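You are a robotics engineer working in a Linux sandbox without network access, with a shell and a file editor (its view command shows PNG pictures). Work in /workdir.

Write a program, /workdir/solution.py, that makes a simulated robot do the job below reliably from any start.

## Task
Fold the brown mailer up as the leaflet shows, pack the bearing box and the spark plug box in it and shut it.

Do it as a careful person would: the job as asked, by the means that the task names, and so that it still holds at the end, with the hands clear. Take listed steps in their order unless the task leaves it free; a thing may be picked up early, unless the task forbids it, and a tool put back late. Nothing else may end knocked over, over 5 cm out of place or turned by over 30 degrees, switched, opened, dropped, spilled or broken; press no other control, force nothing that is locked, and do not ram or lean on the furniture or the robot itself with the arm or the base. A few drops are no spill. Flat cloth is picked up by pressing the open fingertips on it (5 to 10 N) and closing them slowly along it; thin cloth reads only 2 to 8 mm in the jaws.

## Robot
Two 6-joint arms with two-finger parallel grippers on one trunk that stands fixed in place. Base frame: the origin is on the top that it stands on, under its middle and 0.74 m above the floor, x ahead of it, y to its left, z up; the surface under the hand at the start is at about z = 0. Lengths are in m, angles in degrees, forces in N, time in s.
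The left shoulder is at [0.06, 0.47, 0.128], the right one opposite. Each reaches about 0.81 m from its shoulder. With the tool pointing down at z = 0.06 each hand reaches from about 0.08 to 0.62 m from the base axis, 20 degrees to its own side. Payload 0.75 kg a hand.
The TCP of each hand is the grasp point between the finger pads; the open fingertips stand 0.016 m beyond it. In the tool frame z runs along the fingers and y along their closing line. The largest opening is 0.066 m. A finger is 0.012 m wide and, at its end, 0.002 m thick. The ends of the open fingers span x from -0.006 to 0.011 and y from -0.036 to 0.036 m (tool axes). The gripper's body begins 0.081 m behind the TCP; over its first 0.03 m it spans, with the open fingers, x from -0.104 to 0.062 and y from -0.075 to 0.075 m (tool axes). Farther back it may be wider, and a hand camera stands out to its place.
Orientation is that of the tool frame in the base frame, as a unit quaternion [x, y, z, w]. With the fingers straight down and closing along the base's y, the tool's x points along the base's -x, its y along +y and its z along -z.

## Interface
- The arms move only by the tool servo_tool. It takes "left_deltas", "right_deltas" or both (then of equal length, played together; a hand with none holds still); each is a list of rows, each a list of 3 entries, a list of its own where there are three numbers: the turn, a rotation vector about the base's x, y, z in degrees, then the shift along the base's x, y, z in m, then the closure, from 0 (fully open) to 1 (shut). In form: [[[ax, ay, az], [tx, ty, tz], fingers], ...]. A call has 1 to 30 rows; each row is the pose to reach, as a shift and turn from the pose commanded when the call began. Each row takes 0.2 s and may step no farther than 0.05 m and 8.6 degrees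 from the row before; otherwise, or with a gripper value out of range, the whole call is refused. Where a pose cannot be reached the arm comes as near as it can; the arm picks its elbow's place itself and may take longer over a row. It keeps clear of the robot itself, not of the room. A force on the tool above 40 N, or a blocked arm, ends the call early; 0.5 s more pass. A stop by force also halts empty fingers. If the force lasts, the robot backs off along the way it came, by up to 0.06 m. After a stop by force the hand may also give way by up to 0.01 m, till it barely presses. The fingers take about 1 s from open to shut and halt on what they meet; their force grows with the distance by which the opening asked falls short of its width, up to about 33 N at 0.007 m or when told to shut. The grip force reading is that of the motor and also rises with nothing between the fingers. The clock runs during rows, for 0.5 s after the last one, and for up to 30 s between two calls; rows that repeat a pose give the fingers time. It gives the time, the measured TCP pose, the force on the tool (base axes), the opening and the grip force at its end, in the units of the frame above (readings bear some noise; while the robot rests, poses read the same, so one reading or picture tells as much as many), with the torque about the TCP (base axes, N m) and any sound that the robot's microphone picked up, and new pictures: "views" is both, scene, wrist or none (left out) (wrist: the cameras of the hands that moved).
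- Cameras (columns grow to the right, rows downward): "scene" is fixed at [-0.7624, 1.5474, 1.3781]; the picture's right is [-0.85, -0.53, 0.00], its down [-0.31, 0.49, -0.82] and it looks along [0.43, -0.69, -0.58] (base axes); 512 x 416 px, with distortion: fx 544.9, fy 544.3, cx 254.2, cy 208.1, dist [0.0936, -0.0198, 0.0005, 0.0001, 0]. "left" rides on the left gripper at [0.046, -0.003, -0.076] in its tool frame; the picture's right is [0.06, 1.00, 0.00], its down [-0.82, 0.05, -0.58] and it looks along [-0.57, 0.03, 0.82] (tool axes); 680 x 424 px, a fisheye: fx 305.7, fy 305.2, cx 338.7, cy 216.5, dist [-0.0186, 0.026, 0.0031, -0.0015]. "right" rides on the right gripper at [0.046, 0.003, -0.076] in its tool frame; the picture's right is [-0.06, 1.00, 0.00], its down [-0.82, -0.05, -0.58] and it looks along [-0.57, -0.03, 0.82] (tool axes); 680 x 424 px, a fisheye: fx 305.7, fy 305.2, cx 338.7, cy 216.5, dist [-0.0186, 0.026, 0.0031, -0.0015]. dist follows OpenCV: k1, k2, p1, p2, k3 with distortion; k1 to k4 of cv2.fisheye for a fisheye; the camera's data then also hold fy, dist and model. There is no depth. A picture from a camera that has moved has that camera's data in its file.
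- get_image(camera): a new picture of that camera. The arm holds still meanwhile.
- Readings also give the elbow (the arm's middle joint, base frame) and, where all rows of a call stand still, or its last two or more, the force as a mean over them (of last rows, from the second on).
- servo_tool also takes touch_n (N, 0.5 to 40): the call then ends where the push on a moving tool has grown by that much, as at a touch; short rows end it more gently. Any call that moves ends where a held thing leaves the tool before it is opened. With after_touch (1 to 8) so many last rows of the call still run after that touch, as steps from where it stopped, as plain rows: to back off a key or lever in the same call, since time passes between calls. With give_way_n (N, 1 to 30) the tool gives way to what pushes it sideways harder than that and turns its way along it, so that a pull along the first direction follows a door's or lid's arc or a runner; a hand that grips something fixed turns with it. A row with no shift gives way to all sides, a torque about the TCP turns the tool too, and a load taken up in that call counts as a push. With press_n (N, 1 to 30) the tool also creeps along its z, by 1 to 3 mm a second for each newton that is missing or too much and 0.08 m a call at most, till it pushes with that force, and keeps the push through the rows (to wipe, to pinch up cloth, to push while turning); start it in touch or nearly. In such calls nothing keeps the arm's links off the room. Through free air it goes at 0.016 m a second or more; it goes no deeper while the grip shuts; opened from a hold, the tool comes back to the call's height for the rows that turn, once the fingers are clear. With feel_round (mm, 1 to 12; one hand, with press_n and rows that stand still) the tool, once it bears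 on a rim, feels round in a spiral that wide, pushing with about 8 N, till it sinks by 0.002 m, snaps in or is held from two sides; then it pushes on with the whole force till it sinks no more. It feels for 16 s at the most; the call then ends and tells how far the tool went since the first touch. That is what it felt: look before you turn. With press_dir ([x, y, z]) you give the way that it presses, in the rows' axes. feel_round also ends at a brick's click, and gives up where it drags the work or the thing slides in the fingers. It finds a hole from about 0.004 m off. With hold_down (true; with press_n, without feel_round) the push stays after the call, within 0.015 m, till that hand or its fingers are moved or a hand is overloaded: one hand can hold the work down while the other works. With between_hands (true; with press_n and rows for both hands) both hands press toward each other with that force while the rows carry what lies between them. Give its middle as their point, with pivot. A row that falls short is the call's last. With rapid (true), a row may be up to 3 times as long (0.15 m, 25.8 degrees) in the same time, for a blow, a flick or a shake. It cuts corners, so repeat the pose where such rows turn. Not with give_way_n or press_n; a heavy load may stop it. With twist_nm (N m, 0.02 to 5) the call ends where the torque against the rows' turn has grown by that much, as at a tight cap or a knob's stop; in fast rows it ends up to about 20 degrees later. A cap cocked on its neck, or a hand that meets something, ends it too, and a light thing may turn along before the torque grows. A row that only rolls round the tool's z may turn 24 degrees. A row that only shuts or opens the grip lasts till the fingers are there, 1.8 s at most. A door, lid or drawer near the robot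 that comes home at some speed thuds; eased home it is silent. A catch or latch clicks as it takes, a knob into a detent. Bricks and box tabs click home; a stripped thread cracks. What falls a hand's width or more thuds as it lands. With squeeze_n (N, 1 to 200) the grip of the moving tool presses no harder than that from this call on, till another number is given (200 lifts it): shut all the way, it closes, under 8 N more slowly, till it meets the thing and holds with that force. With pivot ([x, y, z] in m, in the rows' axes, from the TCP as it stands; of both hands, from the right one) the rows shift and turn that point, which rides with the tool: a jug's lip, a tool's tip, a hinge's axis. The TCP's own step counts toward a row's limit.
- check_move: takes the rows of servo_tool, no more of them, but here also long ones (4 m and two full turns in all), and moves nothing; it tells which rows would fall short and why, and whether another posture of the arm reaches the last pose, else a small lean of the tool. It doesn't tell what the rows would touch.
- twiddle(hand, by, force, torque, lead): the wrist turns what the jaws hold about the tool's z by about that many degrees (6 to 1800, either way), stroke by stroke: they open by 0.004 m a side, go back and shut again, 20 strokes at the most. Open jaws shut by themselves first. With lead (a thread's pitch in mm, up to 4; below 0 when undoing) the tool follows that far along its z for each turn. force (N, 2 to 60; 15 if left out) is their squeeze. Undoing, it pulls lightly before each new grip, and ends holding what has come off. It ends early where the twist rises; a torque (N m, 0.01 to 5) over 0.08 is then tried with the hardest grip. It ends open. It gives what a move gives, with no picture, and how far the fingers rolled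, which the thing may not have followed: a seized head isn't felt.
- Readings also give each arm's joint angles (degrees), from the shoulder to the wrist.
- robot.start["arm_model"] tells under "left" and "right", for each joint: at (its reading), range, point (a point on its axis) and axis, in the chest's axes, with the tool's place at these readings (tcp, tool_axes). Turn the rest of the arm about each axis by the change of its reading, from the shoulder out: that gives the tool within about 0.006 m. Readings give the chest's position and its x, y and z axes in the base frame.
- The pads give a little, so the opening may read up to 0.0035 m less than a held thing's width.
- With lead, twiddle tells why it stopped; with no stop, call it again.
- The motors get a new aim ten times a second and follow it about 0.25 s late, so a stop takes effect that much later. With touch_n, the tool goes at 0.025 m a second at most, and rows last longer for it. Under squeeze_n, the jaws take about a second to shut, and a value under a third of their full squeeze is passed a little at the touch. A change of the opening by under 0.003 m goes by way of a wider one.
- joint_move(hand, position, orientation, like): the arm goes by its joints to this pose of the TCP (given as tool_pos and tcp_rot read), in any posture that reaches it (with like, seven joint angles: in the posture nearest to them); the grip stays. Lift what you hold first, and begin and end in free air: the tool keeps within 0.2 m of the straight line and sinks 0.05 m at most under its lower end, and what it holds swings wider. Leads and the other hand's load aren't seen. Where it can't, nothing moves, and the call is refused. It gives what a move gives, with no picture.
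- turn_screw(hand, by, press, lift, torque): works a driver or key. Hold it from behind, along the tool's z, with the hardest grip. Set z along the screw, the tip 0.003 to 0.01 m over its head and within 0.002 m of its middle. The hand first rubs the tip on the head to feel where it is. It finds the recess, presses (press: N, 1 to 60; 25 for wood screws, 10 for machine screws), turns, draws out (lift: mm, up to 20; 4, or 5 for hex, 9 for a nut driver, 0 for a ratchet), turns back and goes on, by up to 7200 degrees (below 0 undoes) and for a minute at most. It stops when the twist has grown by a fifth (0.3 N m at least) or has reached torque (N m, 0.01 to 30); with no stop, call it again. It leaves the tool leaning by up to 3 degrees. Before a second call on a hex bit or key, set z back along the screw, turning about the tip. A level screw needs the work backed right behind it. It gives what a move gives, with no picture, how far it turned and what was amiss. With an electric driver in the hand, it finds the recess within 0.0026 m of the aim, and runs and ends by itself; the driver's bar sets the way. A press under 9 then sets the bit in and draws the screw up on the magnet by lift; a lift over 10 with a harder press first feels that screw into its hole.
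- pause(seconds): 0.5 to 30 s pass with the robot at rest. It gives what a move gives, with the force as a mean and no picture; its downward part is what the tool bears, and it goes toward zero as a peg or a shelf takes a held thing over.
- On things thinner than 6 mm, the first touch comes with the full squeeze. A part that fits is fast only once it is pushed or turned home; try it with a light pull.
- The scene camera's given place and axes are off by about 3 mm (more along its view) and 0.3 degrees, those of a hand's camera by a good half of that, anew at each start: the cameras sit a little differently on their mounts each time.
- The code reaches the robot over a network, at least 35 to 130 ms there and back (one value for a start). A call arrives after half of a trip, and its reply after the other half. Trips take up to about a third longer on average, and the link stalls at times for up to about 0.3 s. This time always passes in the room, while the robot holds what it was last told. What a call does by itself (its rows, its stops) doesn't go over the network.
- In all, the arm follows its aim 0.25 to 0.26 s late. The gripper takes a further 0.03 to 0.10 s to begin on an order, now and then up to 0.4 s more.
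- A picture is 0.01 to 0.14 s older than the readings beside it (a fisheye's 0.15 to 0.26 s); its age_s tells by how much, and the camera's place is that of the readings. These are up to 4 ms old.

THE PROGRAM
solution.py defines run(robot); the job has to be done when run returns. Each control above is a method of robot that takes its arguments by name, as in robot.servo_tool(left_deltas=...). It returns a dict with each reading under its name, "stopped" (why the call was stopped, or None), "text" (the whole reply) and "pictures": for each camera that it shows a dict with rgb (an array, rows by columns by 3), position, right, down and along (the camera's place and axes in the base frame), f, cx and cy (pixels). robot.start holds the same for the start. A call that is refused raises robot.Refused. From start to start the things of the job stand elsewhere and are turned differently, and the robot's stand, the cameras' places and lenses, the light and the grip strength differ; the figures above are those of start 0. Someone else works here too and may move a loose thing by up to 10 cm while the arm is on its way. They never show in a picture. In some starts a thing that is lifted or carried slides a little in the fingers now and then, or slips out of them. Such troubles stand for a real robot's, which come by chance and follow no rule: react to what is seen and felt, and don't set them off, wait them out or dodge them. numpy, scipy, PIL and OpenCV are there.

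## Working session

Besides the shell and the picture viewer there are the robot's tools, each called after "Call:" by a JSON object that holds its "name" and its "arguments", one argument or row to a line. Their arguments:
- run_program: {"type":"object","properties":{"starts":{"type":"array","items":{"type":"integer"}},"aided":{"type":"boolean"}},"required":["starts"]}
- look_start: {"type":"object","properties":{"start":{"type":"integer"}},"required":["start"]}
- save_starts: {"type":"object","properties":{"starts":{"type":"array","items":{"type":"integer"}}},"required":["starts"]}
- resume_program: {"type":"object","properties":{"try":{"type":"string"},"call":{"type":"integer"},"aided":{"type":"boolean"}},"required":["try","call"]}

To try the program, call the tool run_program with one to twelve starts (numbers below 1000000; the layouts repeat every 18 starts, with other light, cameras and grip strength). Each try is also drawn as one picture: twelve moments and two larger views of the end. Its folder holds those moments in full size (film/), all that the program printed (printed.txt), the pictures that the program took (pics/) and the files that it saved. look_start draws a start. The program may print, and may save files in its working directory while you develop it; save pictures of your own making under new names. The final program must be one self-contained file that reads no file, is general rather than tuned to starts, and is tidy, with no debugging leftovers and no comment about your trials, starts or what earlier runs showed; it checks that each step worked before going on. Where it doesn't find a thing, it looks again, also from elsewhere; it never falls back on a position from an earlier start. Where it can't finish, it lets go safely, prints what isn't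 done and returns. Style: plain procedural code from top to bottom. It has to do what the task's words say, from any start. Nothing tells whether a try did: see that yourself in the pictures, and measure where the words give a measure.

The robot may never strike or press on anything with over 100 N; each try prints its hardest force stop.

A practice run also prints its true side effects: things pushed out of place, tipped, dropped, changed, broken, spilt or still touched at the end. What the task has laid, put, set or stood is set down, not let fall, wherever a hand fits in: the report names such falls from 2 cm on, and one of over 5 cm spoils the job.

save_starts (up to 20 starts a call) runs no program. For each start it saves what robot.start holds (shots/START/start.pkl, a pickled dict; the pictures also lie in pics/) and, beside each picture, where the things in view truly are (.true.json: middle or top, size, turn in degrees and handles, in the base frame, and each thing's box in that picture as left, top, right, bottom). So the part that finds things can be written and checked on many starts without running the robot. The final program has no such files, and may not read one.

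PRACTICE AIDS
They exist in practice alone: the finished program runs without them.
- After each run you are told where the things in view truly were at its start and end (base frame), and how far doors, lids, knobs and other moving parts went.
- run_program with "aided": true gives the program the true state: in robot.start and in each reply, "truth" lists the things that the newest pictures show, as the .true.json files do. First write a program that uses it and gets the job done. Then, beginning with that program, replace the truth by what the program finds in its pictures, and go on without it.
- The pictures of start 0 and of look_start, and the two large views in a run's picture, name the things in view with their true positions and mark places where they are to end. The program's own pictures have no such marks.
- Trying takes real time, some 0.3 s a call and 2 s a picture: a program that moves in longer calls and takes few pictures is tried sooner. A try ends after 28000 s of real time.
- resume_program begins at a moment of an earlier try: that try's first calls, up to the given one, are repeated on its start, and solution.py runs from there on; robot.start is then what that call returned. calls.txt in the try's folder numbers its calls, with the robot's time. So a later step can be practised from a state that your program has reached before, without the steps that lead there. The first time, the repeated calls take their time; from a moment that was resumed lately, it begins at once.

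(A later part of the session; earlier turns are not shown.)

```bash
cd /workdir; cat src/50_job.py
```

```text
# ---------------------------------------------------------------- moving the blank

SPOTS = [("inner wall", 175, 0), ("inner wall", 205, 0), ("back ear", 118, 85), ("front ear", 118, -85),
         ("lid wing", 108, 180), ("tuck flap", 40, 258), ("front wall", 45, -92)]


def flat_spots():
    """Spots (m) to press on, where card still lies on the bench."""
    frames = panel_frames(S["angles"])
    spots = np.array([apply(frames[flap if flap in frames else f"{hand} {flap}"], (u * SIDE[hand], v, 0))
                      for flap, u, v in SPOTS for hand in HANDS])
    return spots[spots[:, 2] < 8] * (0.001, 0.001, 0)


def facing_away(x, y):
    """The mailer at this place with its lid away from the robot."""
    return frame(turn(-Z * np.pi / 2), (x, y, 0))


def off_by(goal):
    return (np.linalg.norm(apply(goal, MIDDLE) - apply(S["M"], MIDDLE)),
            turn_vector(goal[:3, :3] @ S["M"][:3, :3].T)[2])


def may_press(hand, points):
    """Whether a hand can press at these points, clear of the mast, its own foot and the other arm."""
    x, y = points[:, 0], -SIDE[hand] * points[:, 1]
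    return ((y > np.interp(x, (0.17, 0.22), (0.085, -0.07))) & (-0.02 < x) & (x < 0.33)
            & (np.hypot(x, y) > 0.135) & (np.hypot(x - 0.06, y - 0.47) > 0.235))


def slide_blank(goal):
    """One stroke toward goal, with a fingertip of each hand pressed on the blank."""
    distance, angle = off_by(goal)
    steps = [(t, 0) for t in np.linspace(0, 1, int(distance / 0.008) + 2)]
    steps += [(1, t) for t in np.linspace(0, 1, int(abs(angle) / 0.04) + 2)]
    begin, end = apply(S["M"], MIDDLE), apply(goal, MIDDLE)
    way = []
    for shift, swing in steps:
        R = turn(Z * angle * swing * 1.05) @ S["M"][:3, :3]
        way.append(frame(R, begin + (end - begin) * shift * 1.05 - R @ MIDDLE))
    options = []
    for left, right in permutations(np.array([apply(T, flat_spots()) for T in way]).swapaxes(0, 1), 2):
        fine = may_press("left", left) & may_press("right", right) & (left[:, 1] - right[:, 1] > 0.16)
        options.append(([*fine, False].index(False), -abs(np.linalg.norm(left[0] - right[0]) - 0.34), left, right))
    count, _, *tracks = max(options, key=lambda option: option[:2], default=(0, 0))
    if count < 2:
        raise Failed("the blank lies where the hands cannot move it")
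    tracks = dict(zip(HANDS, tracks))

    def over(hand, k, height):
        return tip_at(Z * height, pointing(hand, 12, 0, 100), base=frame(goal[:3, :3], tracks[hand][k]))

    def go(rows, height, step, force=0):
        play({hand: fill(hand, [(over(hand, k, height), -Z * force) for k in rows], step) for hand in HANDS})

    play({hand: route(hand, over(hand, 0, 60), 0.0) for hand in HANDS})
    go([0], 11, 0.012)
    go([0], CARD, 0.003, 6)
    go(range(count), CARD, 0.02, 6)
    go([count - 1], 15, 0.004)
    go([count - 1], 60, 0.02)
    S["M"] = way[count - 1]
    look()


def place(x, y):
    goal = facing_away(x, y)
    for _ in range(9):
        distance, angle = off_by(goal)
        if distance < 0.015 and abs(angle) < np.radians(5):
            return
        slide_blank(goal)
    raise Failed("the blank does not come to its place")


# ---------------------------------------------------------------- front and back walls, ears

def lies_flat(flap, edge):
    return apply(flap_frame(flap, {}), [*edge, 0])[2] < 18


def lay_finger(hand, flap, edge, out, R):
    """Lay a finger beside a flap's edge, lower than that or on the bench. Gives the pose in which it is under the edge."""
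    point = apply(flap_frame(flap, {}), [*edge, 0])
    point[2] = max(point[2] - 20, 4)

    def at(beyond, up=0):
        return finger_at(point + out * beyond + Z * up, R, out, 0.064)

    travel(hand, at(20, 66), 0.064)
    move(hand, at(20, 6), step=0.012)
    settle(hand)
    move(hand, at(14), step=0.005)
    return at(-18)


def prise_lid(edge, out):
    """Push a finger against the flat lid's cut edge and bend the lid up by friction."""
    def at(bend, beyond, across=0, along=0):
        T = panel_frames({"back wall": bend})["back wall"]
        pose = finger_at(apply(T, [*edge, 0] + out * (beyond + 1)), facing(out, 5 - bend / 3, X), out, 0.06)
        return pushing(pose, T[:3, :3] @ (Z * across - out * along))

    travel("right", raised(at(0, 7)[0], 70), 0.06)
    move("right", raised(at(0, 7)[0], 7), step=0.012)
    settle("right")
    move("right", at(0, 7, -2), at(0, 0, -2, 2), at(0, 0, -2, 12), step=0.002)
    move("right", *[at(bend, 0, 2, 12) for bend in (7, 15, 25, 35, 45)], at(45, 0), at(45, 20), step=0.006)


def start_back_wall():
    """Lift the lid by a corner, so that the blank can go farther out without meeting anything."""
    place(0.11, 0.05)
    hold_down("left", (8, 13, CARD), pointing("left", 19, -27, -88), 15)
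    edge, out = (98, 216.5), unit([0.33, 0.944, 0])
    R, spot = facing(out, 40, X), np.add(edge, -24 * out[:2])

    def at(wall, lid, force):
        return finger_stop("lid", spot, {"back wall": wall, "lid": lid}, R, out, 0.064, force)

    if lies_flat("lid", edge):
        prise_lid(edge, out)
    move("right", lay_finger("right", "lid", edge, out, R), step=0.005)
    move("right", *[at(wall, 17, 3) for wall in (0, 15, 30, 45, 60, 70) if wall > S["angles"]["back wall"] - 10], step=0.006)
    wait(5)
    move("right", at(50, 13, 1), at(30, 9, 0), step=0.008)
    step_away("right", out - 0.3 * Z, 40)
    move("right", raised(S["right"]["goal"], 60))
    let_go("left")
    look({"back wall": 30, "lid": 8})


def raise_front_wall():
    """Pressing the back wall down tips the blank like a seesaw, so that a finger gets under the front wall."""
    place(0.21, 0.05)
    edge, R = (-65, -119.5), facing(-Y, 38, X)

    def on_back_wall(change):
        T = flap_frame("back wall", {"back wall": S["angles"]["back wall"] + change})
        return tip_at(apply(T, [27, 105, CARD]), pointing("right", 19, -18, 98), -T[:3, 2])

    def at(wall, force):
        return hook_stop("front wall", edge, -Y, {"front wall": wall}, R, force)

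    under = lay_finger("left", "front wall", edge, -Y, R)
    tipped = lies_flat("front wall", edge)
    if tipped:
        travel("right", backed(on_back_wall(14), 70), 0.0)
        move("right", on_back_wall(14), step=0.012)
        settle("right")
        move("right", *map(on_back_wall, (0, -10, -20)), step=0.004)
    move("left", under, step=0.005)
    if tipped:
        move("right", *map(on_back_wall, (-10, 0, 14)), backed(on_back_wall(14), 30), step=0.005)
    hold_down("right", (-26, 21, CARD), pointing("right", 22, 20, 96))
    move("left", *[at(wall, 8) for wall in (40, 65, 90, 120, 150) if wall > S["angles"]["front wall"]], step=0.005)
    wait(12)
    move("left", at(120, 4), at(90, 0), at(65, 0), step=0.008)
    move("left", backed(S["left"]["goal"], 70))
    let_go("right")
    look({"front wall": 84})


def raise_back_wall():
    place(0.21, 0.07)
    hold_flat_side("right")
    upright, slanted = pointing("left", 20, 28, 86), pointing("left", 12, 32, 86)

    def drag(wall, lid, force, behind=8):
        T = flap_frame("lid", {"back wall": wall, "lid": lid})
        way = upright[:, 2] if upright[:, 2] @ T[:3, 2] < 0 else T[:3, :3] @ unit([0.33, -0.944, 0])
        return pushing(tip_at(apply(T, [-104, 215, 0]) + way * 20 + Y * behind, upright, -Y), -Y * force)

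    def on_lid(wall, lid, spot, R, force):
        return push_stop("lid", spot, {"back wall": wall, "lid": lid}, R, force)

    def on_wall(wall, force):
        return push_stop("back wall", (0, 110), {"back wall": wall}, slanted, force)

    wall, lid = S["angles"]["back wall"], S["angles"]["lid"]
    begin = drag(wall, lid, 0, 20)
    travel("left", backed(begin[0], 50), 0.0)
    move("left", begin, step=0.01)
    move("left", drag(wall + 2, lid + 8, 2), drag(max(wall + 4, 55), 26, 2), on_lid(80, 26, (-85, 190), upright, 2),
         on_lid(95, 18, (-50, 140), slanted, 3), on_wall(105, 5), on_wall(125, 5), on_wall(150, 7), step=0.007)
    wait(12)
    move("left", on_wall(130, 4), on_wall(110, 2), on_wall(90, 0), on_wall(70, 0), step=0.008)
    move("left", backed(S["left"]["goal"], 70))
    step_away("left", [-1, 0, 0.4], 170)
    let_go("right")
    look({"back wall": 86, "lid": 13})


def fold_ear(hand, end):
    place(0.25, 0)
    s, ear, wall = SIDE[hand], f"{hand} {end} ear", end + " wall"
    hold_base(other(hand))
    first, last = np.array(((52, 20, 89), (53, -24, 89)) if end == "back" else ((52, -15, 120), (48, 15, 80)))
    begin, spot = S["angles"][ear], (127 * s, 74 if end == "back" else -74)

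    def at(angle, force, off=0):
        R = pointing(hand, *first + (last - first) * np.clip((angle + 7) / 160, 0, 1))
        standing = np.interp(angle - begin, (0, 35), (S["angles"][wall], 85))
        return push_stop(ear, spot, {ear: angle, wall: standing}, R, force, off)

    travel(hand, backed(at(begin, 0, 14)[0], 70), 0.0)
    move(hand, at(begin, 0, 14), step=0.012)
    move(hand, *[at(angle, 3) for angle in np.linspace(begin + 7, 151, 11)], step=0.006)
    wait(5)
    move(hand, at(130, 1.5), at(110, 0), at(90, 0), at(72, 0), step=0.008)
    move(hand, backed(S[hand]["goal"], 80))
    let_go(other(hand))
    look({ear: 87, wall: 73})


def erect_front_wall(hand):
    """Folding the ears presses a wall outward: stand it up again."""
    hold_base(other(hand))
    poses = [push_stop("front wall", (75 * SIDE[hand], -100), {"front wall": angle}, pointing(hand, 12, -32, -80), 0)[0]
             for angle in np.linspace(min(S["angles"]["front wall"], 75) - 20, 93, 4)]
    travel(hand, backed(poses[0], 70), 0.0)
    move(hand, poses[0], step=0.012)
    move(hand, *poses[1:-1], pushing(poses[-1], Y * 3), step=0.005, rest=15)
    move(hand, *poses[::-1], step=0.008)
    travel(hand, backed(poses[0], 70))
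    let_go(other(hand))
    look({"front wall": 86})


def erect_back_wall(hand):
    """Take the lid by its foot to stand the wall up, and lean it back so that its wings are out of the sides' way."""
    hold_base(other(hand))

    def at(wall, lid):
        return flap_grasp(hand, "lid", (71 * SIDE[hand], 137), {"back wall": wall, "lid": lid}, 68)

    begin = at(S["angles"]["back wall"], S["angles"]["lid"])
    travel(hand, backed(begin, 105), 0.04)
    move(hand, begin, step=0.012)
    settle(hand)
    move(hand, begin, opening=0.001, rest=4)
    move(hand, pushing(at(93, -15), -Y * 4), step=0.003, rest=12)
    move(hand, at(89, -9), step=0.004, opening=0.008)
    move(hand, at(89, -9), opening=0.04, rest=3)
    move(hand, backed(at(89, -9), 105), step=0.015)
    let_go(other(hand))
    look({"back wall": 87, "lid": -6})


# ---------------------------------------------------------------- side walls

def locked(hand):
    return hand + " outer wall" in S["fast"]


def hold_for_side(holder):
    if locked(holder):
        hold_wall(holder)
    else:
        hold_base(holder)


def release_for_side(holder):
    if locked(holder):
        release_wall(holder)
    else:
        let_go(holder)


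def raise_side(hand):
    """The other hand takes the front wall and tilts the mailer back, so that a finger gets under the side."""
    s, flap, holder = SIDE[hand], hand + " inner wall", other(hand)
    edge, R = (227 * s, -30), facing(s * X, 38, -Y, 5)
    tilt = S["M"] @ hinge(X, Y * 0.0565, np.radians(-16)) @ inverse(S["M"])

    def on_front_wall(angle):
        return flap_grasp(holder, "front wall", (-22 * s, -92), {"front wall": angle}, 165)

    def at(outer, depth, force):
        return hook_stop(flap, edge, s * X, side_angles(hand, outer, 0.13 * outer, 0.13 * outer), R, force, depth)

    begin, upright = on_front_wall(S["angles"]["front wall"]), on_front_wall(90)
    travel(holder, backed(begin, 80), 0.04)
    move(holder, begin, step=0.012)
    settle(holder)
    move(holder, begin, opening=0.0, rest=4)
    under = lay_finger(hand, flap, edge, s * X, R)
    if lies_flat(flap, edge):
        move(holder, upright, tilt @ upright, step=0.005)
    move(hand, under, step=0.005)
    move(holder, upright, pushing(upright, -Z * 10), step=0.004)
    for stop in (at(20, 22, 2), at(35, 24, 3), at(55, 26, 3), at(72, 30, 3), at(88, 34, 3)):
        move(hand, stop, step=0.006)
    wait(4)
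    move(hand, at(72, 30, 1), at(55, 24, 0), at(38, 20, 0), step=0.008)
    move(hand, backed(S[hand]["goal"], 50), raised(backed(S[hand]["goal"], 80), 30), step=0.015)
    release_wall(holder)
    look({**side_angles(hand, 49, 2, 2), "front wall": 84})


def roll_side(hand):
    """With the inner of the open fingers, stand the side up and roll it over the ears."""
    s, flap = SIDE[hand], hand + " inner wall"

    def at(u, z, lean, pitch, force):
        return pushing(finger_at((s * u, -15, z), facing(s * X, lean, Y, pitch), -s * X, 0.04), -s * X * force)

    def on(top, inner, depth, force):
        return finger_stop(flap, (s * (163.2 + depth), -15), side_angles(hand, 90, top, inner),
                           facing(s * X, 15, Y, 12), -s * X, 0.04, force, 1)

    travel(hand, at(200, 120, 0, 0, 0)[0], 0.04)
    move(hand, at(200, 80, 0, 0, 0), at(150, 82, 5, 5, 2), at(105, 85, 12, 10, 3), step=0.008)
    for stop in (on(10, 30, 17, 6), on(20, 35, 17, 12), on(40, 35, 17, 13), on(65, 35, 17, 13), on(92, 35, 17, 13)):
        move(hand, stop, step=0.003)
    wait(3)
    move(hand, on(88, 42, 30, 7), on(88, 50, 38, 6), step=0.003)
    move(hand, (*wall_stop(hand, -15, 25, 12, 0, 15, 0.033, 96), 0.033), step=0.003, rest=2)


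def pinch_side(hand):
    """Shut the fingers low on the doubled wall, which draws its inner half upright."""
    def at(z, lean, opening):
        return (*wall_stop(hand, -15, z, 8, 3, lean, opening, 96), opening)

    move(hand, at(21, 8, 0.034), at(14, 0, 0.034), step=0.003)
    for lean, opening in ((-3, 0.026), (-4, 0.02), (-4, 0.015), (-2, 0.011)):
        move(hand, at(14, lean, opening), step=0.003, rest=2)
    move(hand, wall_stop(hand, -15, 14, 8), opening=0.022, rest=3)


def press_tabs_home(hand):
    """Pinch the doubled wall and push it down till both tabs have clicked into their slots."""
    high, low = wall_stop(hand, -15, 30, 8)[0], wall_stop(hand, -15, 26, 8)[0]
    for opening in (0.008, 0.007, 0.006, 0.007, 0.008):
        move(hand, high, step=0.005)
        move(hand, high, opening=opening, rest=4)
        move(hand, pushing(high, -Z * 10), pushing(low, -Z * 18), step=0.001, rest=3)
        move(hand, where(hand), step=0.004)
        move(hand, S[hand]["goal"], opening=0.022, rest=4)
        if S["clicks"] >= 2:
            break
    move(hand, high, opening=0.045, rest=3)
    move(hand, raised(high, 90), step=0.012)


def lock_side(hand):
    s, holder = SIDE[hand], other(hand)
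    bend(hand + " outer wall", 25, raise_side, hand)
    for _ in range(2):                         # leaning walls would put the ears' corners in the way
        if S["angles"]["front wall"] < 83:
            erect_front_wall(holder)
        if S["angles"]["back wall"] < 83 or S["angles"]["lid"] > 6:
            erect_back_wall(holder)
    hold_for_side(holder)
    S["clicks"] = 0
    roll_side(hand)
    if not locked(holder):
        let_go(holder, 60)
        step_away(holder, [-s, -0.25, 0.1], 110)
        hold_flat_side(holder)
    pinch_side(hand)
    press_tabs_home(hand)
    release_for_side(holder)
    look(side_angles(hand, 90, 82, 97))
    if S["angles"][hand + " outer wall"] > 75:   # it would have sprung back
        S["fast"].update(side_angles(hand, 90, 82, 98), **{f"{hand} {end} ear": 90 for end in ("front", "back")})
        S["angles"].update(S["fast"])


# ---------------------------------------------------------------- the two boxes

def box_grasp(T, pitch=12):
    """The grasp of a box that lies at T, with the camera toward the box's x."""
    return tip_at(Z * 4, facing(Y, 0, X, pitch), base=T)


def in_mailer(T):
    return np.abs(apply(inverse(S["M"]), T[:3, 3])[:2] / (0.09, 0.06)).max() < 1


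def pick_up(name):
    """Grasp a box where it is seen from close by, and give the hand that has it."""
    size = BOXES[name]
    for _ in range(4):
        T = S[name]
        hand = HANDS[int(T[1, 3] < 0)]
        camera = S["M"][:3, 1] if in_mailer(T) else S[hand]["points"][0] - T[:3, 3]
        turns = np.radians(np.arange(0, 360, 90 if size[0] == size[1] else 180))
        pose = box_grasp(max((T @ frame(turn(Z * a)) for a in turns), key=lambda T: T[:3, 0] @ camera))
        travel(hand, above(hand, pose, 100), OPEN_WIDTH, rest=1)
        look_at_box(name, hand)
        if np.linalg.norm(S[name][:3, 3] - T[:3, 3]) < 0.002 and abs(S[name][:3, 0] @ T[:3, 1]) < 0.05:
            break
    move(hand, backed(pose, 28), step=0.015, opening=min(size[1] + 0.02, OPEN_WIDTH))
    settle(hand)
    move(hand, pose, step=0.005, touch_n=25)
    if miss(hand)[2] > 0.008:
        raise Failed(f"the fingers came down on the {name}")
    move(hand, pose, opening=size[1] - 0.008, rest=5)
    if abs(S[hand]["opening"] - size[1] + 0.001) > 0.004:
        raise Failed(f"the {name} is not between the fingers")
    return hand


def carry(name, goal_for, height):
    """Pick a box up, carry it at this height (mm) and set it down where goal_for puts it for the hand that has it."""
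    hand = pick_up(name)
    begin, goal = S[hand]["goal"], goal_for(hand)
    end = box_grasp(goal)
    move(hand, backed(begin, 16), above(hand, begin, height), step=0.012, carrying=True)
    if in_mailer(goal) and not in_mailer(begin):
        travel(hand, box_grasp(S["M"] @ frame(turn(Z * np.pi / 2), (0.19 * SIDE[hand], -0.03, height / 1000))), carrying=True)
    travel(hand, backed(end, height), carrying=True)
    move(hand, backed(end, 10), step=0.01, carrying=True)
    move(hand, end, (end, -Z * 3), step=0.003, carrying=True)
    move(hand, end, opening=BOXES[name][1] + 0.01, rest=4)
    move(hand, backed(end, 100), step=0.012)
    S[name] = goal
    move(hand, S[hand]["goal"], opening=OPEN_WIDTH, rest=3)
    look_at_box(name, hand)


def out_of_the_way(name):
    x, y, _ = box_corners(name, S[name]).T
    return (np.abs(y) > np.interp(x, (0, 0.08), (0.24, 0.295))).all()


def put_aside(name):
    carry(name, lambda hand: frame(turn(Z * np.pi), (0.21, -0.345 * SIDE[hand], 0)), 16)


def packed(name):
    u, v, _ = 1000 * apply(inverse(S["M"]), box_corners(name, S[name])).T
    return np.abs(u).max() < 76 and v.min() > -47 and v.max() < 60


def pack(name):
    def slot(hand):
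        there = [apply(inverse(S["M"]), S[box][:3, 3])[0] for box in BOXES if box != name and packed(box)]
        u = (-np.sign(there[0]) if there else SIDE[hand]) * (0.048 - BOXES[name][1] / 2)
        return S["M"] @ frame(turn(Z * np.pi / 2), (u, 0.004, CARD / 1000))

    carry(name, slot, 90)
    look()


# ---------------------------------------------------------------- the lid

def bend_wing(hand):
    """Turn a wing between loosely shut fingers, which spares the lid's own crease."""
    wing, angles = hand + " lid wing", S["angles"]
    hold_wall(other(hand))

    def at(angle):
        lid = np.interp(angle - angles[wing], (0, 30), (angles["lid"], 84 - angles["back wall"]))
        return flap_grasp(hand, wing, (112 * SIDE[hand], 183), {"lid": lid, wing: angle}, 30)

    begin = at(angles[wing])
    travel(hand, backed(begin, 70), 0.04)
    move(hand, begin, step=0.012)
    settle(hand)
    move(hand, begin, opening=0.004, rest=4)
    move(hand, *[at(angle) for angle in np.linspace(angles[wing], 115, 8)], step=0.01)
    wait(3)
    move(hand, at(95), at(80), at(65), step=0.01, opening=0.012)
    move(hand, at(65), opening=0.03, rest=2)
    move(hand, backed(at(65), 70), step=0.015)
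    release_wall(other(hand))
    look({wing: 63, "lid": 10}, spot=(0, 30, 90))


def flatten_wing(hand):
    """Push a half-bent wing on and pinch it against the lid, so that it stays square."""
    s, wing, R = SIDE[hand], hand + " lid wing", pointing(hand, 55, 5, 0)
    hold_wall(other(hand))

    def at(angle, force=3, off=3):
        return finger_stop(wing, (120 * s, 175), {wing: angle}, R, -Y, 0.064, force, off)

    def pinch(opening):
        return finger_stop("lid", (46 * s, 172), {}, R, Y, opening, 0, 1)

    begin = S["angles"][wing]
    travel(hand, backed(at(begin, 0, 18)[0], 70), 0.064)
    move(hand, at(begin, 0, 18), step=0.012)
    move(hand, *[at(angle) for angle in np.linspace(begin, 125, 5)], step=0.006)
    move(hand, pinch(0.045), pinch(0.016), step=0.003, rest=4)
    wait(5)
    move(hand, pinch(0.064), step=0.005, rest=3)
    move(hand, backed(S[hand]["goal"], 90), step=0.012)
    release_wall(other(hand))
    look({wing: 95, "lid": 12}, spot=(0, 30, 90))


def hold_rim():
    hold_down("right", (91, -8, 66), pointing("right", 45, 0, 0), opening=0.06)


def bend_tuck():
    angles = S["angles"]
    hold_rim()

    def at(angle):
        lid = np.interp(angle - angles["tuck flap"], (0, 60), (angles["lid"], 87 - angles["back wall"]))
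        return flap_grasp("left", "tuck flap", (-20, 247), {"lid": lid, "tuck flap": angle}, 15)

    begin = at(angles["tuck flap"])
    travel("left", backed(begin, 70), 0.04)
    move("left", begin, step=0.012)
    settle("left")
    move("left", begin, opening=0.004, rest=4)
    move("left", *[at(angle) for angle in np.linspace(angles["tuck flap"], 100, 8)], step=0.01)
    wait(5)
    move("left", at(85), at(70), at(55), step=0.01, opening=0.012)
    move("left", at(55), opening=0.03, rest=2)
    move("left", backed(at(55), 60), step=0.015)
    let_go("right")
    look({"tuck flap": 47, "lid": 11}, spot=(0, 30, 110))


def lid_gap():
    """By how many degrees the lid stands open."""
    return 180 - S["angles"]["back wall"] - S["angles"]["lid"]


def shut_lid():
    """One finger keeps the tuck flap bent and leads it behind the front wall; the other then presses the lid down."""
    hold_rim()
    level, gap, tuck = 180 - S["angles"]["back wall"], lid_gap(), S["angles"]["tuck flap"]
    hooked = 100 + np.clip(S["angles"]["back wall"] + S["angles"]["front wall"] - 170, 0, 10)

    def leaning(front):
        return turn(X * np.radians(max(front, -25))) @ pointing("left", 25, 0, 0)

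    def on_tuck(gap, tuck, force=3.3, depth=38, slant=45, off=2):
        return finger_stop("tuck flap", (20, 229.2 + depth), {"lid": level - gap, "tuck flap": tuck},
                           leaning(slant - gap), -Y, 0.056, force, off)

    def on_lid(gap, front, force):
        return finger_stop("lid", (20, 184), {"lid": level - gap}, leaning(front), Y, 0.062, force, 2)

    begin = on_tuck(gap, tuck, 0, 44, 55, 18)
    travel("left", raised(begin[0], 40), 0.056)
    move("left", begin, step=0.012)
    settle("left")
    move("left", on_tuck(gap - 3, tuck + 15, 2, 44, 52), on_tuck(gap - 11, max(80, tuck + 20), 3.3, 42, 48), step=0.004)
    for gap in np.linspace(max(gap - 15, 26), 20, 5):
        move("left", on_tuck(gap, hooked), step=0.005)
    move("left", on_lid(16, 15, 4), on_lid(8, 5, 6), on_lid(0, 0, 8), on_lid(-1, 0, 12), step=0.004)
    wait(3)
    move("left", on_lid(0, 0, 0), step=0.005)
    move("left", backed(S["left"]["goal"], 90), step=0.012)
    let_go("right")
    look({"lid": level, "tuck flap": 84})


# ---------------------------------------------------------------- the job

def carry_out(what, done, step, *arguments):
    """Do a step till it is seen to be done."""
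    for _ in range(4):
        if done():
            return
        try:
            step(*arguments)
        except Failed as trouble:
            print(f"{what}: {trouble}")
            withdraw()
            look_again()
    if not done():
        raise Failed(what)


def bend(flap, least, step, *arguments):
    parent, family = PANELS[flap][0], [flap]
    for name in FLAPS:
        family += [name] * (PANELS[name][0] in family and "ear" not in name and "wing" not in name)
    S["worked"] = [parent] * (parent != "base") + family
    carry_out(f"fold the {flap}", lambda: S["angles"][flap] >= least, step, *arguments)


def do_job():
    calibrate()
    find_boxes()
    for name in BOXES:
        carry_out(f"move the {name} aside", lambda: out_of_the_way(name), put_aside, name)
    carry_out("turn the blank round", lambda: abs(off_by(facing_away(0.11, 0.05))[1]) < 0.25 and off_by(facing_away(0.13, 0.02))[0] < 0.07,
              place, 0.13, 0)
    bend("back wall", 20, start_back_wall)
    bend("front wall", 72, raise_front_wall)
    bend("back wall", 72, raise_back_wall)
    for hand in ("right", "left"):
        for end in ("back", "front"):
            bend(f"{hand} {end} ear", 72, fold_ear, hand, end)
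    for hand in ("right", "left"):
        carry_out(f"lock the {hand} side", lambda: locked(hand), lock_side, hand)
    for name in BOXES:
        carry_out(f"pack the {name}", lambda: packed(name), pack, name)
    for hand in ("right", "left"):
        bend(hand + " lid wing", 45, bend_wing, hand)
        bend(hand + " lid wing", 84, flatten_wing, hand)
    bend("tuck flap", 38, bend_tuck)
    carry_out("shut the lid", lambda: lid_gap() < 6, shut_lid)


def run(robot):
    set_up_arms(robot)
    S.update(angles=dict.fromkeys(FLAPS, 0.0), fast={}, worked=[])
    try:
        do_job()
        print("The mailer is folded, packed and shut.")
    except Failed as trouble:
        withdraw()
        print("Not done, with all that follows it:", trouble)
```

```bash
cd /workdir; cat src/10_motion.py src/20_mailer.py
```

```text
import re
from functools import partial
from itertools import permutations

import numpy as np
import cv2
from scipy.optimize import minimize
from scipy.spatial.transform import Rotation

HANDS = ("left", "right")
JOINTS = [0, 1, 3, 4, 5, 6]                    # the third listed joint is rigid
FRICTION = np.radians([0.1, 0.7, 0.52, 0.2, 0.26, 0.2])      # half width of each joint's dead band
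SOFTNESS = np.radians([0.37, 0.33, 0.23, 0.65, 0.65, 0.65])    # how far each joint gives for 1 N m
SAG = 0.35                                     # the share of its weight that an arm leaves to its joints' springs
OPEN_WIDTH = 0.066
TIP = 0.016                                    # fingertips beyond the TCP
X, Y, Z = np.eye(3)

S = {}                                         # what is known of the robot and the mailer


class Failed(Exception):
    """A step of the job could not be done."""


# ---------------------------------------------------------------- geometry

def unit(v):
    v = np.asarray(v, float)
    return v / np.linalg.norm(v)


def turn(vector):
    return cv2.Rodrigues(np.asarray(vector, float))[0]


def turn_vector(R):
    return Rotation.from_matrix(R).as_rotvec()


def frame(R=np.eye(3), p=(0, 0, 0)):
    T = np.eye(4)
    T[:3, :3], T[:3, 3] = R, p
    return T


def inverse(T):
    return frame(T[:3, :3].T, -T[:3, :3].T @ T[:3, 3])


def apply(T, points):
    return np.asarray(points, float) @ T[:3, :3].T + T[:3, 3]


def hinge(axis, point, angle):
    R = turn(np.asarray(axis) * angle)
    return frame(R, point - R @ point)


def nudge(six):
    return frame(turn(six[:3]), six[3:])


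def blend(A, B, t):
    """The pose part of the way from A to B, with the fingertips on a straight line."""
    R = turn(turn_vector(B[:3, :3] @ A[:3, :3].T) * t) @ A[:3, :3]
    tip = (1 - t) * apply(A, Z * TIP) + t * apply(B, Z * TIP)
    return frame(R, tip - R @ Z * TIP)


# ---------------------------------------------------------------- the arms

def forward(arm, q):
    """The tool's pose at joint angles q, and the joints' points and axes."""
    T, points, axes = np.eye(4), [], []
    for axis, point, angle in zip(arm["axes"], arm["points"], q - arm["at"]):
        points.append(apply(T, point))
        axes.append(T[:3, :3] @ axis)
        T = T @ hinge(axis, point, angle)
    return T @ arm["tool"], np.array(points), np.array(axes)


def jacobian(T, points, axes):
    return np.vstack([np.cross(axes, T[:3, 3] - points).T, axes.T])


def weight_torques(T, points, axes):
    torques = np.zeros(6)
    for mass, place, count in ((0.8, 0.33 * points[1] + 0.67 * points[2], 2),
                               (0.75, 0.45 * points[2] + 0.55 * points[4], 3), (0.8, apply(T, -0.11 * Z), 6)):
        torques[:count] += (np.cross(axes, place - points) @ Z)[:count] * -9.81 * mass
    return torques


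def solve_joints(arm, goal, q, calm=0.0):
    """Joint angles near q for the pose goal, and by how much (m) they miss it.
    With calm, the tool leans a little off rather than spin the forearm where the wrist is straight."""
    weight, begin = np.array([1, 1, 1, 0.1, 0.1, 0.1]), q
    stay = np.diag([0, 0, 0, calm, 0, 0]) ** 2
    tip = frame(p=Z * TIP)
    for _ in range(40):
        T, points, axes = forward(arm, q)
        T = T @ tip
        error = np.r_[(goal @ tip)[:3, 3] - T[:3, 3], turn_vector(goal[:3, :3] @ T[:3, :3].T)] * weight
        J = jacobian(T, points, axes) * weight[:, None]
        step = np.linalg.solve(J.T @ J + stay + 1e-6 * np.eye(6), J.T @ error + stay @ (begin - q))
        if np.abs(step).max() < 2e-5:
            break
        q = np.clip(q + step * min(1, 0.3 / np.abs(step).max()), *arm["limits"])
    return q, max(np.linalg.norm(error[:3]), np.linalg.norm(error[3:]) / 4)


def read_pose(reply, hand):
    return frame(Rotation.from_quat(reply[hand + "_tcp_rot"]).as_matrix(), reply[hand + "_tool_pos"])


def camera_pose(picture):
    axes = np.column_stack([picture["right"], picture["down"], picture["along"]])
    return frame(Rotation.from_matrix(axes).as_matrix(), picture["position"])


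def note_reading(reply):
    """Keep each arm's joint angles, and in free air the aim that they lag behind, which the force tells."""
    S["clicks"] = S.get("clicks", 0) + str(reply.get("heard")).count("click")
    S["reply"] = reply
    for hand in HANDS:
        arm = S[hand]
        q = np.radians(reply[hand + "_joint angles"])[JOINTS]
        arm["q"] = q = (q + solve_joints(arm, read_pose(reply, hand), q)[0]) / 2
        T, points, axes = forward(arm, q)
        torques = np.cross(axes, points[4] - points) @ reply[hand + "_contact_force"]
        torques[3:] = axes[3:] @ reply[hand + "_wrist_torque"]
        if not arm["touching"] and (np.abs(SOFTNESS * torques)[1:3] < 1.6 * FRICTION[1:3]).all():
            arm["readings"] += 1
            seen = q - SOFTNESS * (torques + SAG * weight_torques(T, points, axes))
            arm["aim"] = arm["aim"] + (seen - arm["aim"]) / min(arm["readings"], 7)
        arm["opening"] = reply[hand + "_opening"]


def set_up_arms(robot):
    S["robot"] = robot
    chest = np.array(robot.start["chest position"])
    for hand in HANDS:
        model = robot.start["arm_model"][hand]
        tool = Rotation.from_matrix(np.array(model["tool_axes"]).T).as_matrix()
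        limits = np.radians(model["range"])[JOINTS]
        limits[1, 0] = np.radians(-30)          # farther back the elbow may meet a wall
        picture = robot.start["pictures"][hand]
        S[hand] = dict(mount=inverse(read_pose(robot.start, hand)) @ camera_pose(picture),
                       at=np.radians(model["at"])[JOINTS], points=np.array(model["point"])[JOINTS] + chest,
                       axes=np.array([unit(model["axis"][j]) for j in JOINTS]),
                       tool=frame(tool, model["tcp"] + chest), limits=(limits[:, 0] + 0.02, limits[:, 1] - 0.02),
                       offset=np.zeros(6), asked=OPEN_WIDTH, touching=False, readings=0, balance=balance_for(picture["rgb"]),
                       aim=np.radians(model["at"])[JOINTS])
    note_reading(robot.start)
    for hand in HANDS:
        start_afresh(hand)


def where(hand):
    """The tool's true pose: the read joint angles with their calibrated offsets."""
    arm = S[hand]
    return forward(arm, arm["q"] + arm["offset"])[0]


def start_afresh(hand):
    S[hand].update(goal=where(hand), force=np.zeros(3), wanted=S[hand]["q"], sprung=np.zeros(6))


def plan_rows(hand, path):
    """Joint aims that bring the fingertips along a path, each with the number of the point that it serves.
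    The aims lead by the joints' dead bands and by as much as the joints give under the force."""
    arm = S[hand]
    q, sprung, lead, aims = arm["wanted"], arm["sprung"], np.zeros(6), []
    for pose, force, _ in path:
        before = q + sprung
        true_q, short = solve_joints(arm, pose, q + arm["offset"], calm=0.015)
        if short > 0.004:
            raise Failed(f"the {hand} hand cannot reach {pose[:3, 3].round(3)}")
        T, points, axes = forward(arm, true_q)
        sag = SOFTNESS * SAG * weight_torques(T, points, axes)
        q, sprung = true_q - arm["offset"], SOFTNESS * (np.cross(axes, apply(pose, Z * TIP) - points) @ force)
        pace = np.clip((q + sprung - before) / 0.0012, -1, 1)
        lead += np.abs(pace) * (np.sign(pace) * FRICTION - lead)
        aims.append(q + sprung - sag + lead)
    rows = [(arm["aim"], 0)]
    for number, aim in enumerate(aims + [aims[-1], aims[-1] - lead]):
        step = inverse(forward(arm, rows[-1][0])[0]) @ forward(arm, aim)[0]
        count = int(max(np.linalg.norm(step[:3, 3]) / 0.046, np.linalg.norm(turn_vector(step[:3, :3])) / 0.142)) + 1
        rows += [(between, min(number, len(path) - 1)) for between in np.linspace(rows[-1][0], aim, count + 1)[1:]]
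    return rows[1:], dict(goal=pose, force=force, wanted=q, sprung=sprung)


def deltas_for(hand, path, rows):
    """The rows of one call, as servo_tool takes them. The fingers are only told of changes that they follow directly."""
    arm, deltas = S[hand], []
    begin = forward(arm, arm["aim"])[0]
    for arm["aim"], number in rows:
        if abs(path[number][2] - arm["asked"]) > 0.0032 or number == len(path) - 1:
            arm["asked"] = path[number][2]
        T = forward(arm, arm["aim"])[0]
        deltas.append([np.degrees(turn_vector(T[:3, :3] @ begin[:3, :3].T)).tolist(), (T[:3, 3] - begin[:3, 3]).tolist(),
                       float(np.clip(1 - arm["asked"] / OPEN_WIDTH, 0, 1))])
    return deltas


def take_up_again(moved):
    """A stop makes both arms slack. Start from where they are, and let a hand that held the work press again."""
    holds = {hand: (S[hand]["goal"], S[hand]["force"]) for hand in HANDS if hand not in moved and S[hand]["force"].any()}
    for hand in HANDS:
        S[hand].update(aim=S[hand]["q"], readings=0)
        start_afresh(hand)
    for hand, hold in holds.items():
        move(hand, hold)


def play(paths, carrying=False, rest=0, **options):
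    """Play the path of each hand in paths, one row for each of its points.
    Card that slides out from between the fingers stops a call; unless a thing is carried, the path goes on."""
    plans = {hand: plan_rows(hand, path) for hand, path in paths.items()}
    count = max(len(rows) for rows, _ in plans.values()) + rest
    padded = {hand: rows + rows[-1:] * (count - len(rows)) for hand, (rows, _) in plans.items()}
    for part in np.array_split(np.arange(count), int(np.ceil(count / 30))):
        deltas = {hand + "_deltas": deltas_for(hand, paths[hand], [padded[hand][k] for k in part]) for hand in paths}
        for hand, path in paths.items():
            S[hand]["touching"] = carrying or path[padded[hand][part[-1]][1]][1].any()
        try:
            reply = S["robot"].servo_tool(**deltas, **{"views": "none", **options})
        except S["robot"].Refused as refusal:
            take_up_again(paths)
            raise Failed(str(refusal))
        note_reading(reply)
        trouble = reply["stopped"] or next((f"{key}: {reply[key]}" for key in reply if "out of reach" in key), None)
        if trouble:
            take_up_again(paths)
            if "left the tool" not in trouble or carrying:
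                raise Failed(trouble)
            row = min(part[0] + int(re.search(r"row (\d+)", trouble).group(1)), count - 1)
            remains = {hand: fill(hand, path[padded[hand][row][1]:], 0.025) for hand, path in paths.items()}
            return play(remains, rest=rest, **options)
    for hand, (_, end) in plans.items():
        S[hand].update(end)


def fill(hand, stops, step, opening=None):
    """A path through stops, spaced by about step (m) or a matching turn.
    A stop is a pose, with the force that the fingertips exert there and the opening if these are given."""
    last, path = (S[hand]["goal"], S[hand]["force"], S[hand]["asked"] if opening is None else opening), []
    for stop in stops:
        stop = stop if isinstance(stop, tuple) else (stop, np.zeros(3))
        stop = (*stop, last[2])[:3]
        shift = np.linalg.norm(apply(stop[0], Z * TIP) - apply(last[0], Z * TIP))
        angle = np.degrees(np.linalg.norm(turn_vector(stop[0][:3, :3] @ last[0][:3, :3].T)))
        count = int(max(shift / step, angle / min(7.5, 2 + 300 * step), np.linalg.norm(stop[1] - last[1]) / 3) + 0.999) or 1
        path += [(blend(last[0], stop[0], t), last[1] * (1 - t) + stop[1] * t, last[2] * (1 - t) + stop[2] * t)
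                 for t in np.arange(1, count + 1) / count]
        last = stop
    return path


def move(hand, *stops, step=0.025, opening=None, **options):
    play({hand: fill(hand, stops, step, opening)}, **options)


def posture(hand, pose):
    """The true joint angles for a pose with the elbow and the wrist bent the usual way."""
    arm = S[hand]
    bearing = (pose[:3, 3] - arm["points"][0])[:2]
    home = (arm["tool"][:3, 3] - arm["points"][0])[:2]
    swing = (np.arctan2(*bearing[::-1]) - np.arctan2(*home[::-1])) * arm["axes"][0][2] + arm["at"][0]
    found = [solve_joints(arm, pose, np.array([swing, 0.3, 1.9, 0, 0.8, roll])) for roll in (0, -2.1, 2.1)]
    return min(found, key=lambda option: option[1] + 0.002 * (option[0][4] < 0) + 1e-4 * abs(option[0][3]))


def route(hand, pose, opening=None):
    """A path to a pose through free air, on which every joint turns evenly."""
    arm = S[hand]
    begin, (end, short) = arm["wanted"] + arm["offset"], posture(hand, pose)
    if short > 0.002:
        raise Failed(f"the {hand} hand cannot reach {pose[:3, 3].round(3)}")
    ways = np.linspace(begin, end, int(np.abs((end - begin) / (0.07, 0.07, 0.07, 0.09, 0.09, 0.11)).max()) + 2)
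    return fill(hand, [forward(arm, q)[0] for q in ways[1:]], 0.04, opening)


def travel(hand, pose, opening=None, **options):
    play({hand: route(hand, pose, opening)}, **options)


def wait(seconds):
    note_reading(S["robot"].pause(seconds=seconds))


def miss(hand):
    """Where the fingertips are, from where they should be."""
    return apply(where(hand), Z * TIP) - apply(S[hand]["goal"], Z * TIP)


def settle(hand, **options):
    for _ in range(2):
        if np.linalg.norm(miss(hand)) < 0.0015:
            break
        S[hand]["wanted"] = S[hand]["q"]
        move(hand, S[hand]["goal"], **options)


def tool_pose(point, along, camera_side, grasp=(0, 0, TIP)):
    """The tool pointing along, its camera toward camera_side, and its point grasp at point."""
    z = unit(along)
    x = unit(camera_side - z * np.dot(camera_side, z))
    R = np.column_stack([x, np.cross(z, x), z])
    return frame(R, point - R @ grasp)


# ---------------------------------------------------------------- the mailer's shape
# Mailer frame (mm): origin under the middle of the base, u (x) to its right, v (y) toward the lid.

CARD = 3.0
MIDDLE = np.array([0, 0.04, 0])                # of the flat blank, in m
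SIDE = {"left": -1, "right": 1}


def mirrored(half):
    return half + [(-u, v) for u, v in half[::-1] if u]


def list_panels():
    """name: (parent, a point on the crease, the way out from the crease, outline when flat)."""
    panels = {
        "base": (None, (0, 0), (1, 0), mirrored([(93.3, -56.5), (93.3, 56.5)])),
        "front wall": ("base", (0, -56.5), (0, -1),
                       mirrored([(0, -109.5), (7, -112.5), (10, -119.5), (90, -119.5), (90, -56.5)])),
        "back wall": ("base", (0, 56.5), (0, 1), mirrored([(90, 56.5), (90, 119.6)])),
        "lid": ("back wall", (0, 119.6), (0, 1), mirrored([(82.1, 119.6), (82.1, 229.2)])),
        "tuck flap": ("lid", (0, 229.2), (0, 1),
                      mirrored([(77.5, 229.2), (77.5, 266), (75, 276), (68, 283), (58, 285.8)]))}
    ear = [(90, 59.5), (142.5, 60), (142.5, 101), (115.5, 116), (90, 117.5)]
    wing = [(82.1, 121), (86, 121), (95, 124), (108, 133), (122, 149), (136.5, 171), (136.5, 203), (82.1, 222)]
    inner = [(163.2, 54), (224.5, 51), (224.5, 41), (227, 39), (227, 21), (224.5, 19)]
    for side, s in SIDE.items():
        for name, parent, crease, outline in (
                ("front ear", "front wall", 90, [(u, -v) for u, v in ear]),
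                ("back ear", "back wall", 90, ear),
                ("lid wing", "lid", 82.1, wing),
                ("outer wall", "base", 93.3, [(93.3, -58), (156.3, -58), (156.3, 58), (93.3, 58)]),
                ("wall top", side + " outer wall", 156.3, [(156.3, -55), (163.2, -54), (163.2, 54), (156.3, 55)]),
                ("inner wall", side + " wall top", 163.2, [(u, -v) for u, v in inner] + inner[::-1])):
            panels[side + " " + name] = (parent, (s * crease, 0), (s, 0), [(s * u, v) for u, v in outline][::s])
    return panels


PANELS = list_panels()


def panel_frames(angles):
    """For each panel, the move (mm) from its place in the flat blank to its place at these angles (degrees)."""
    frames = {}
    for name, (parent, point, out, _) in PANELS.items():
        axis = np.array([out[1], -out[0], 0.0])
        bend = hinge(axis, np.array([*point, CARD / 2]), np.radians(angles.get(name, 0)))
        frames[name] = frames[parent] @ bend if parent else np.eye(4)
    return frames
```

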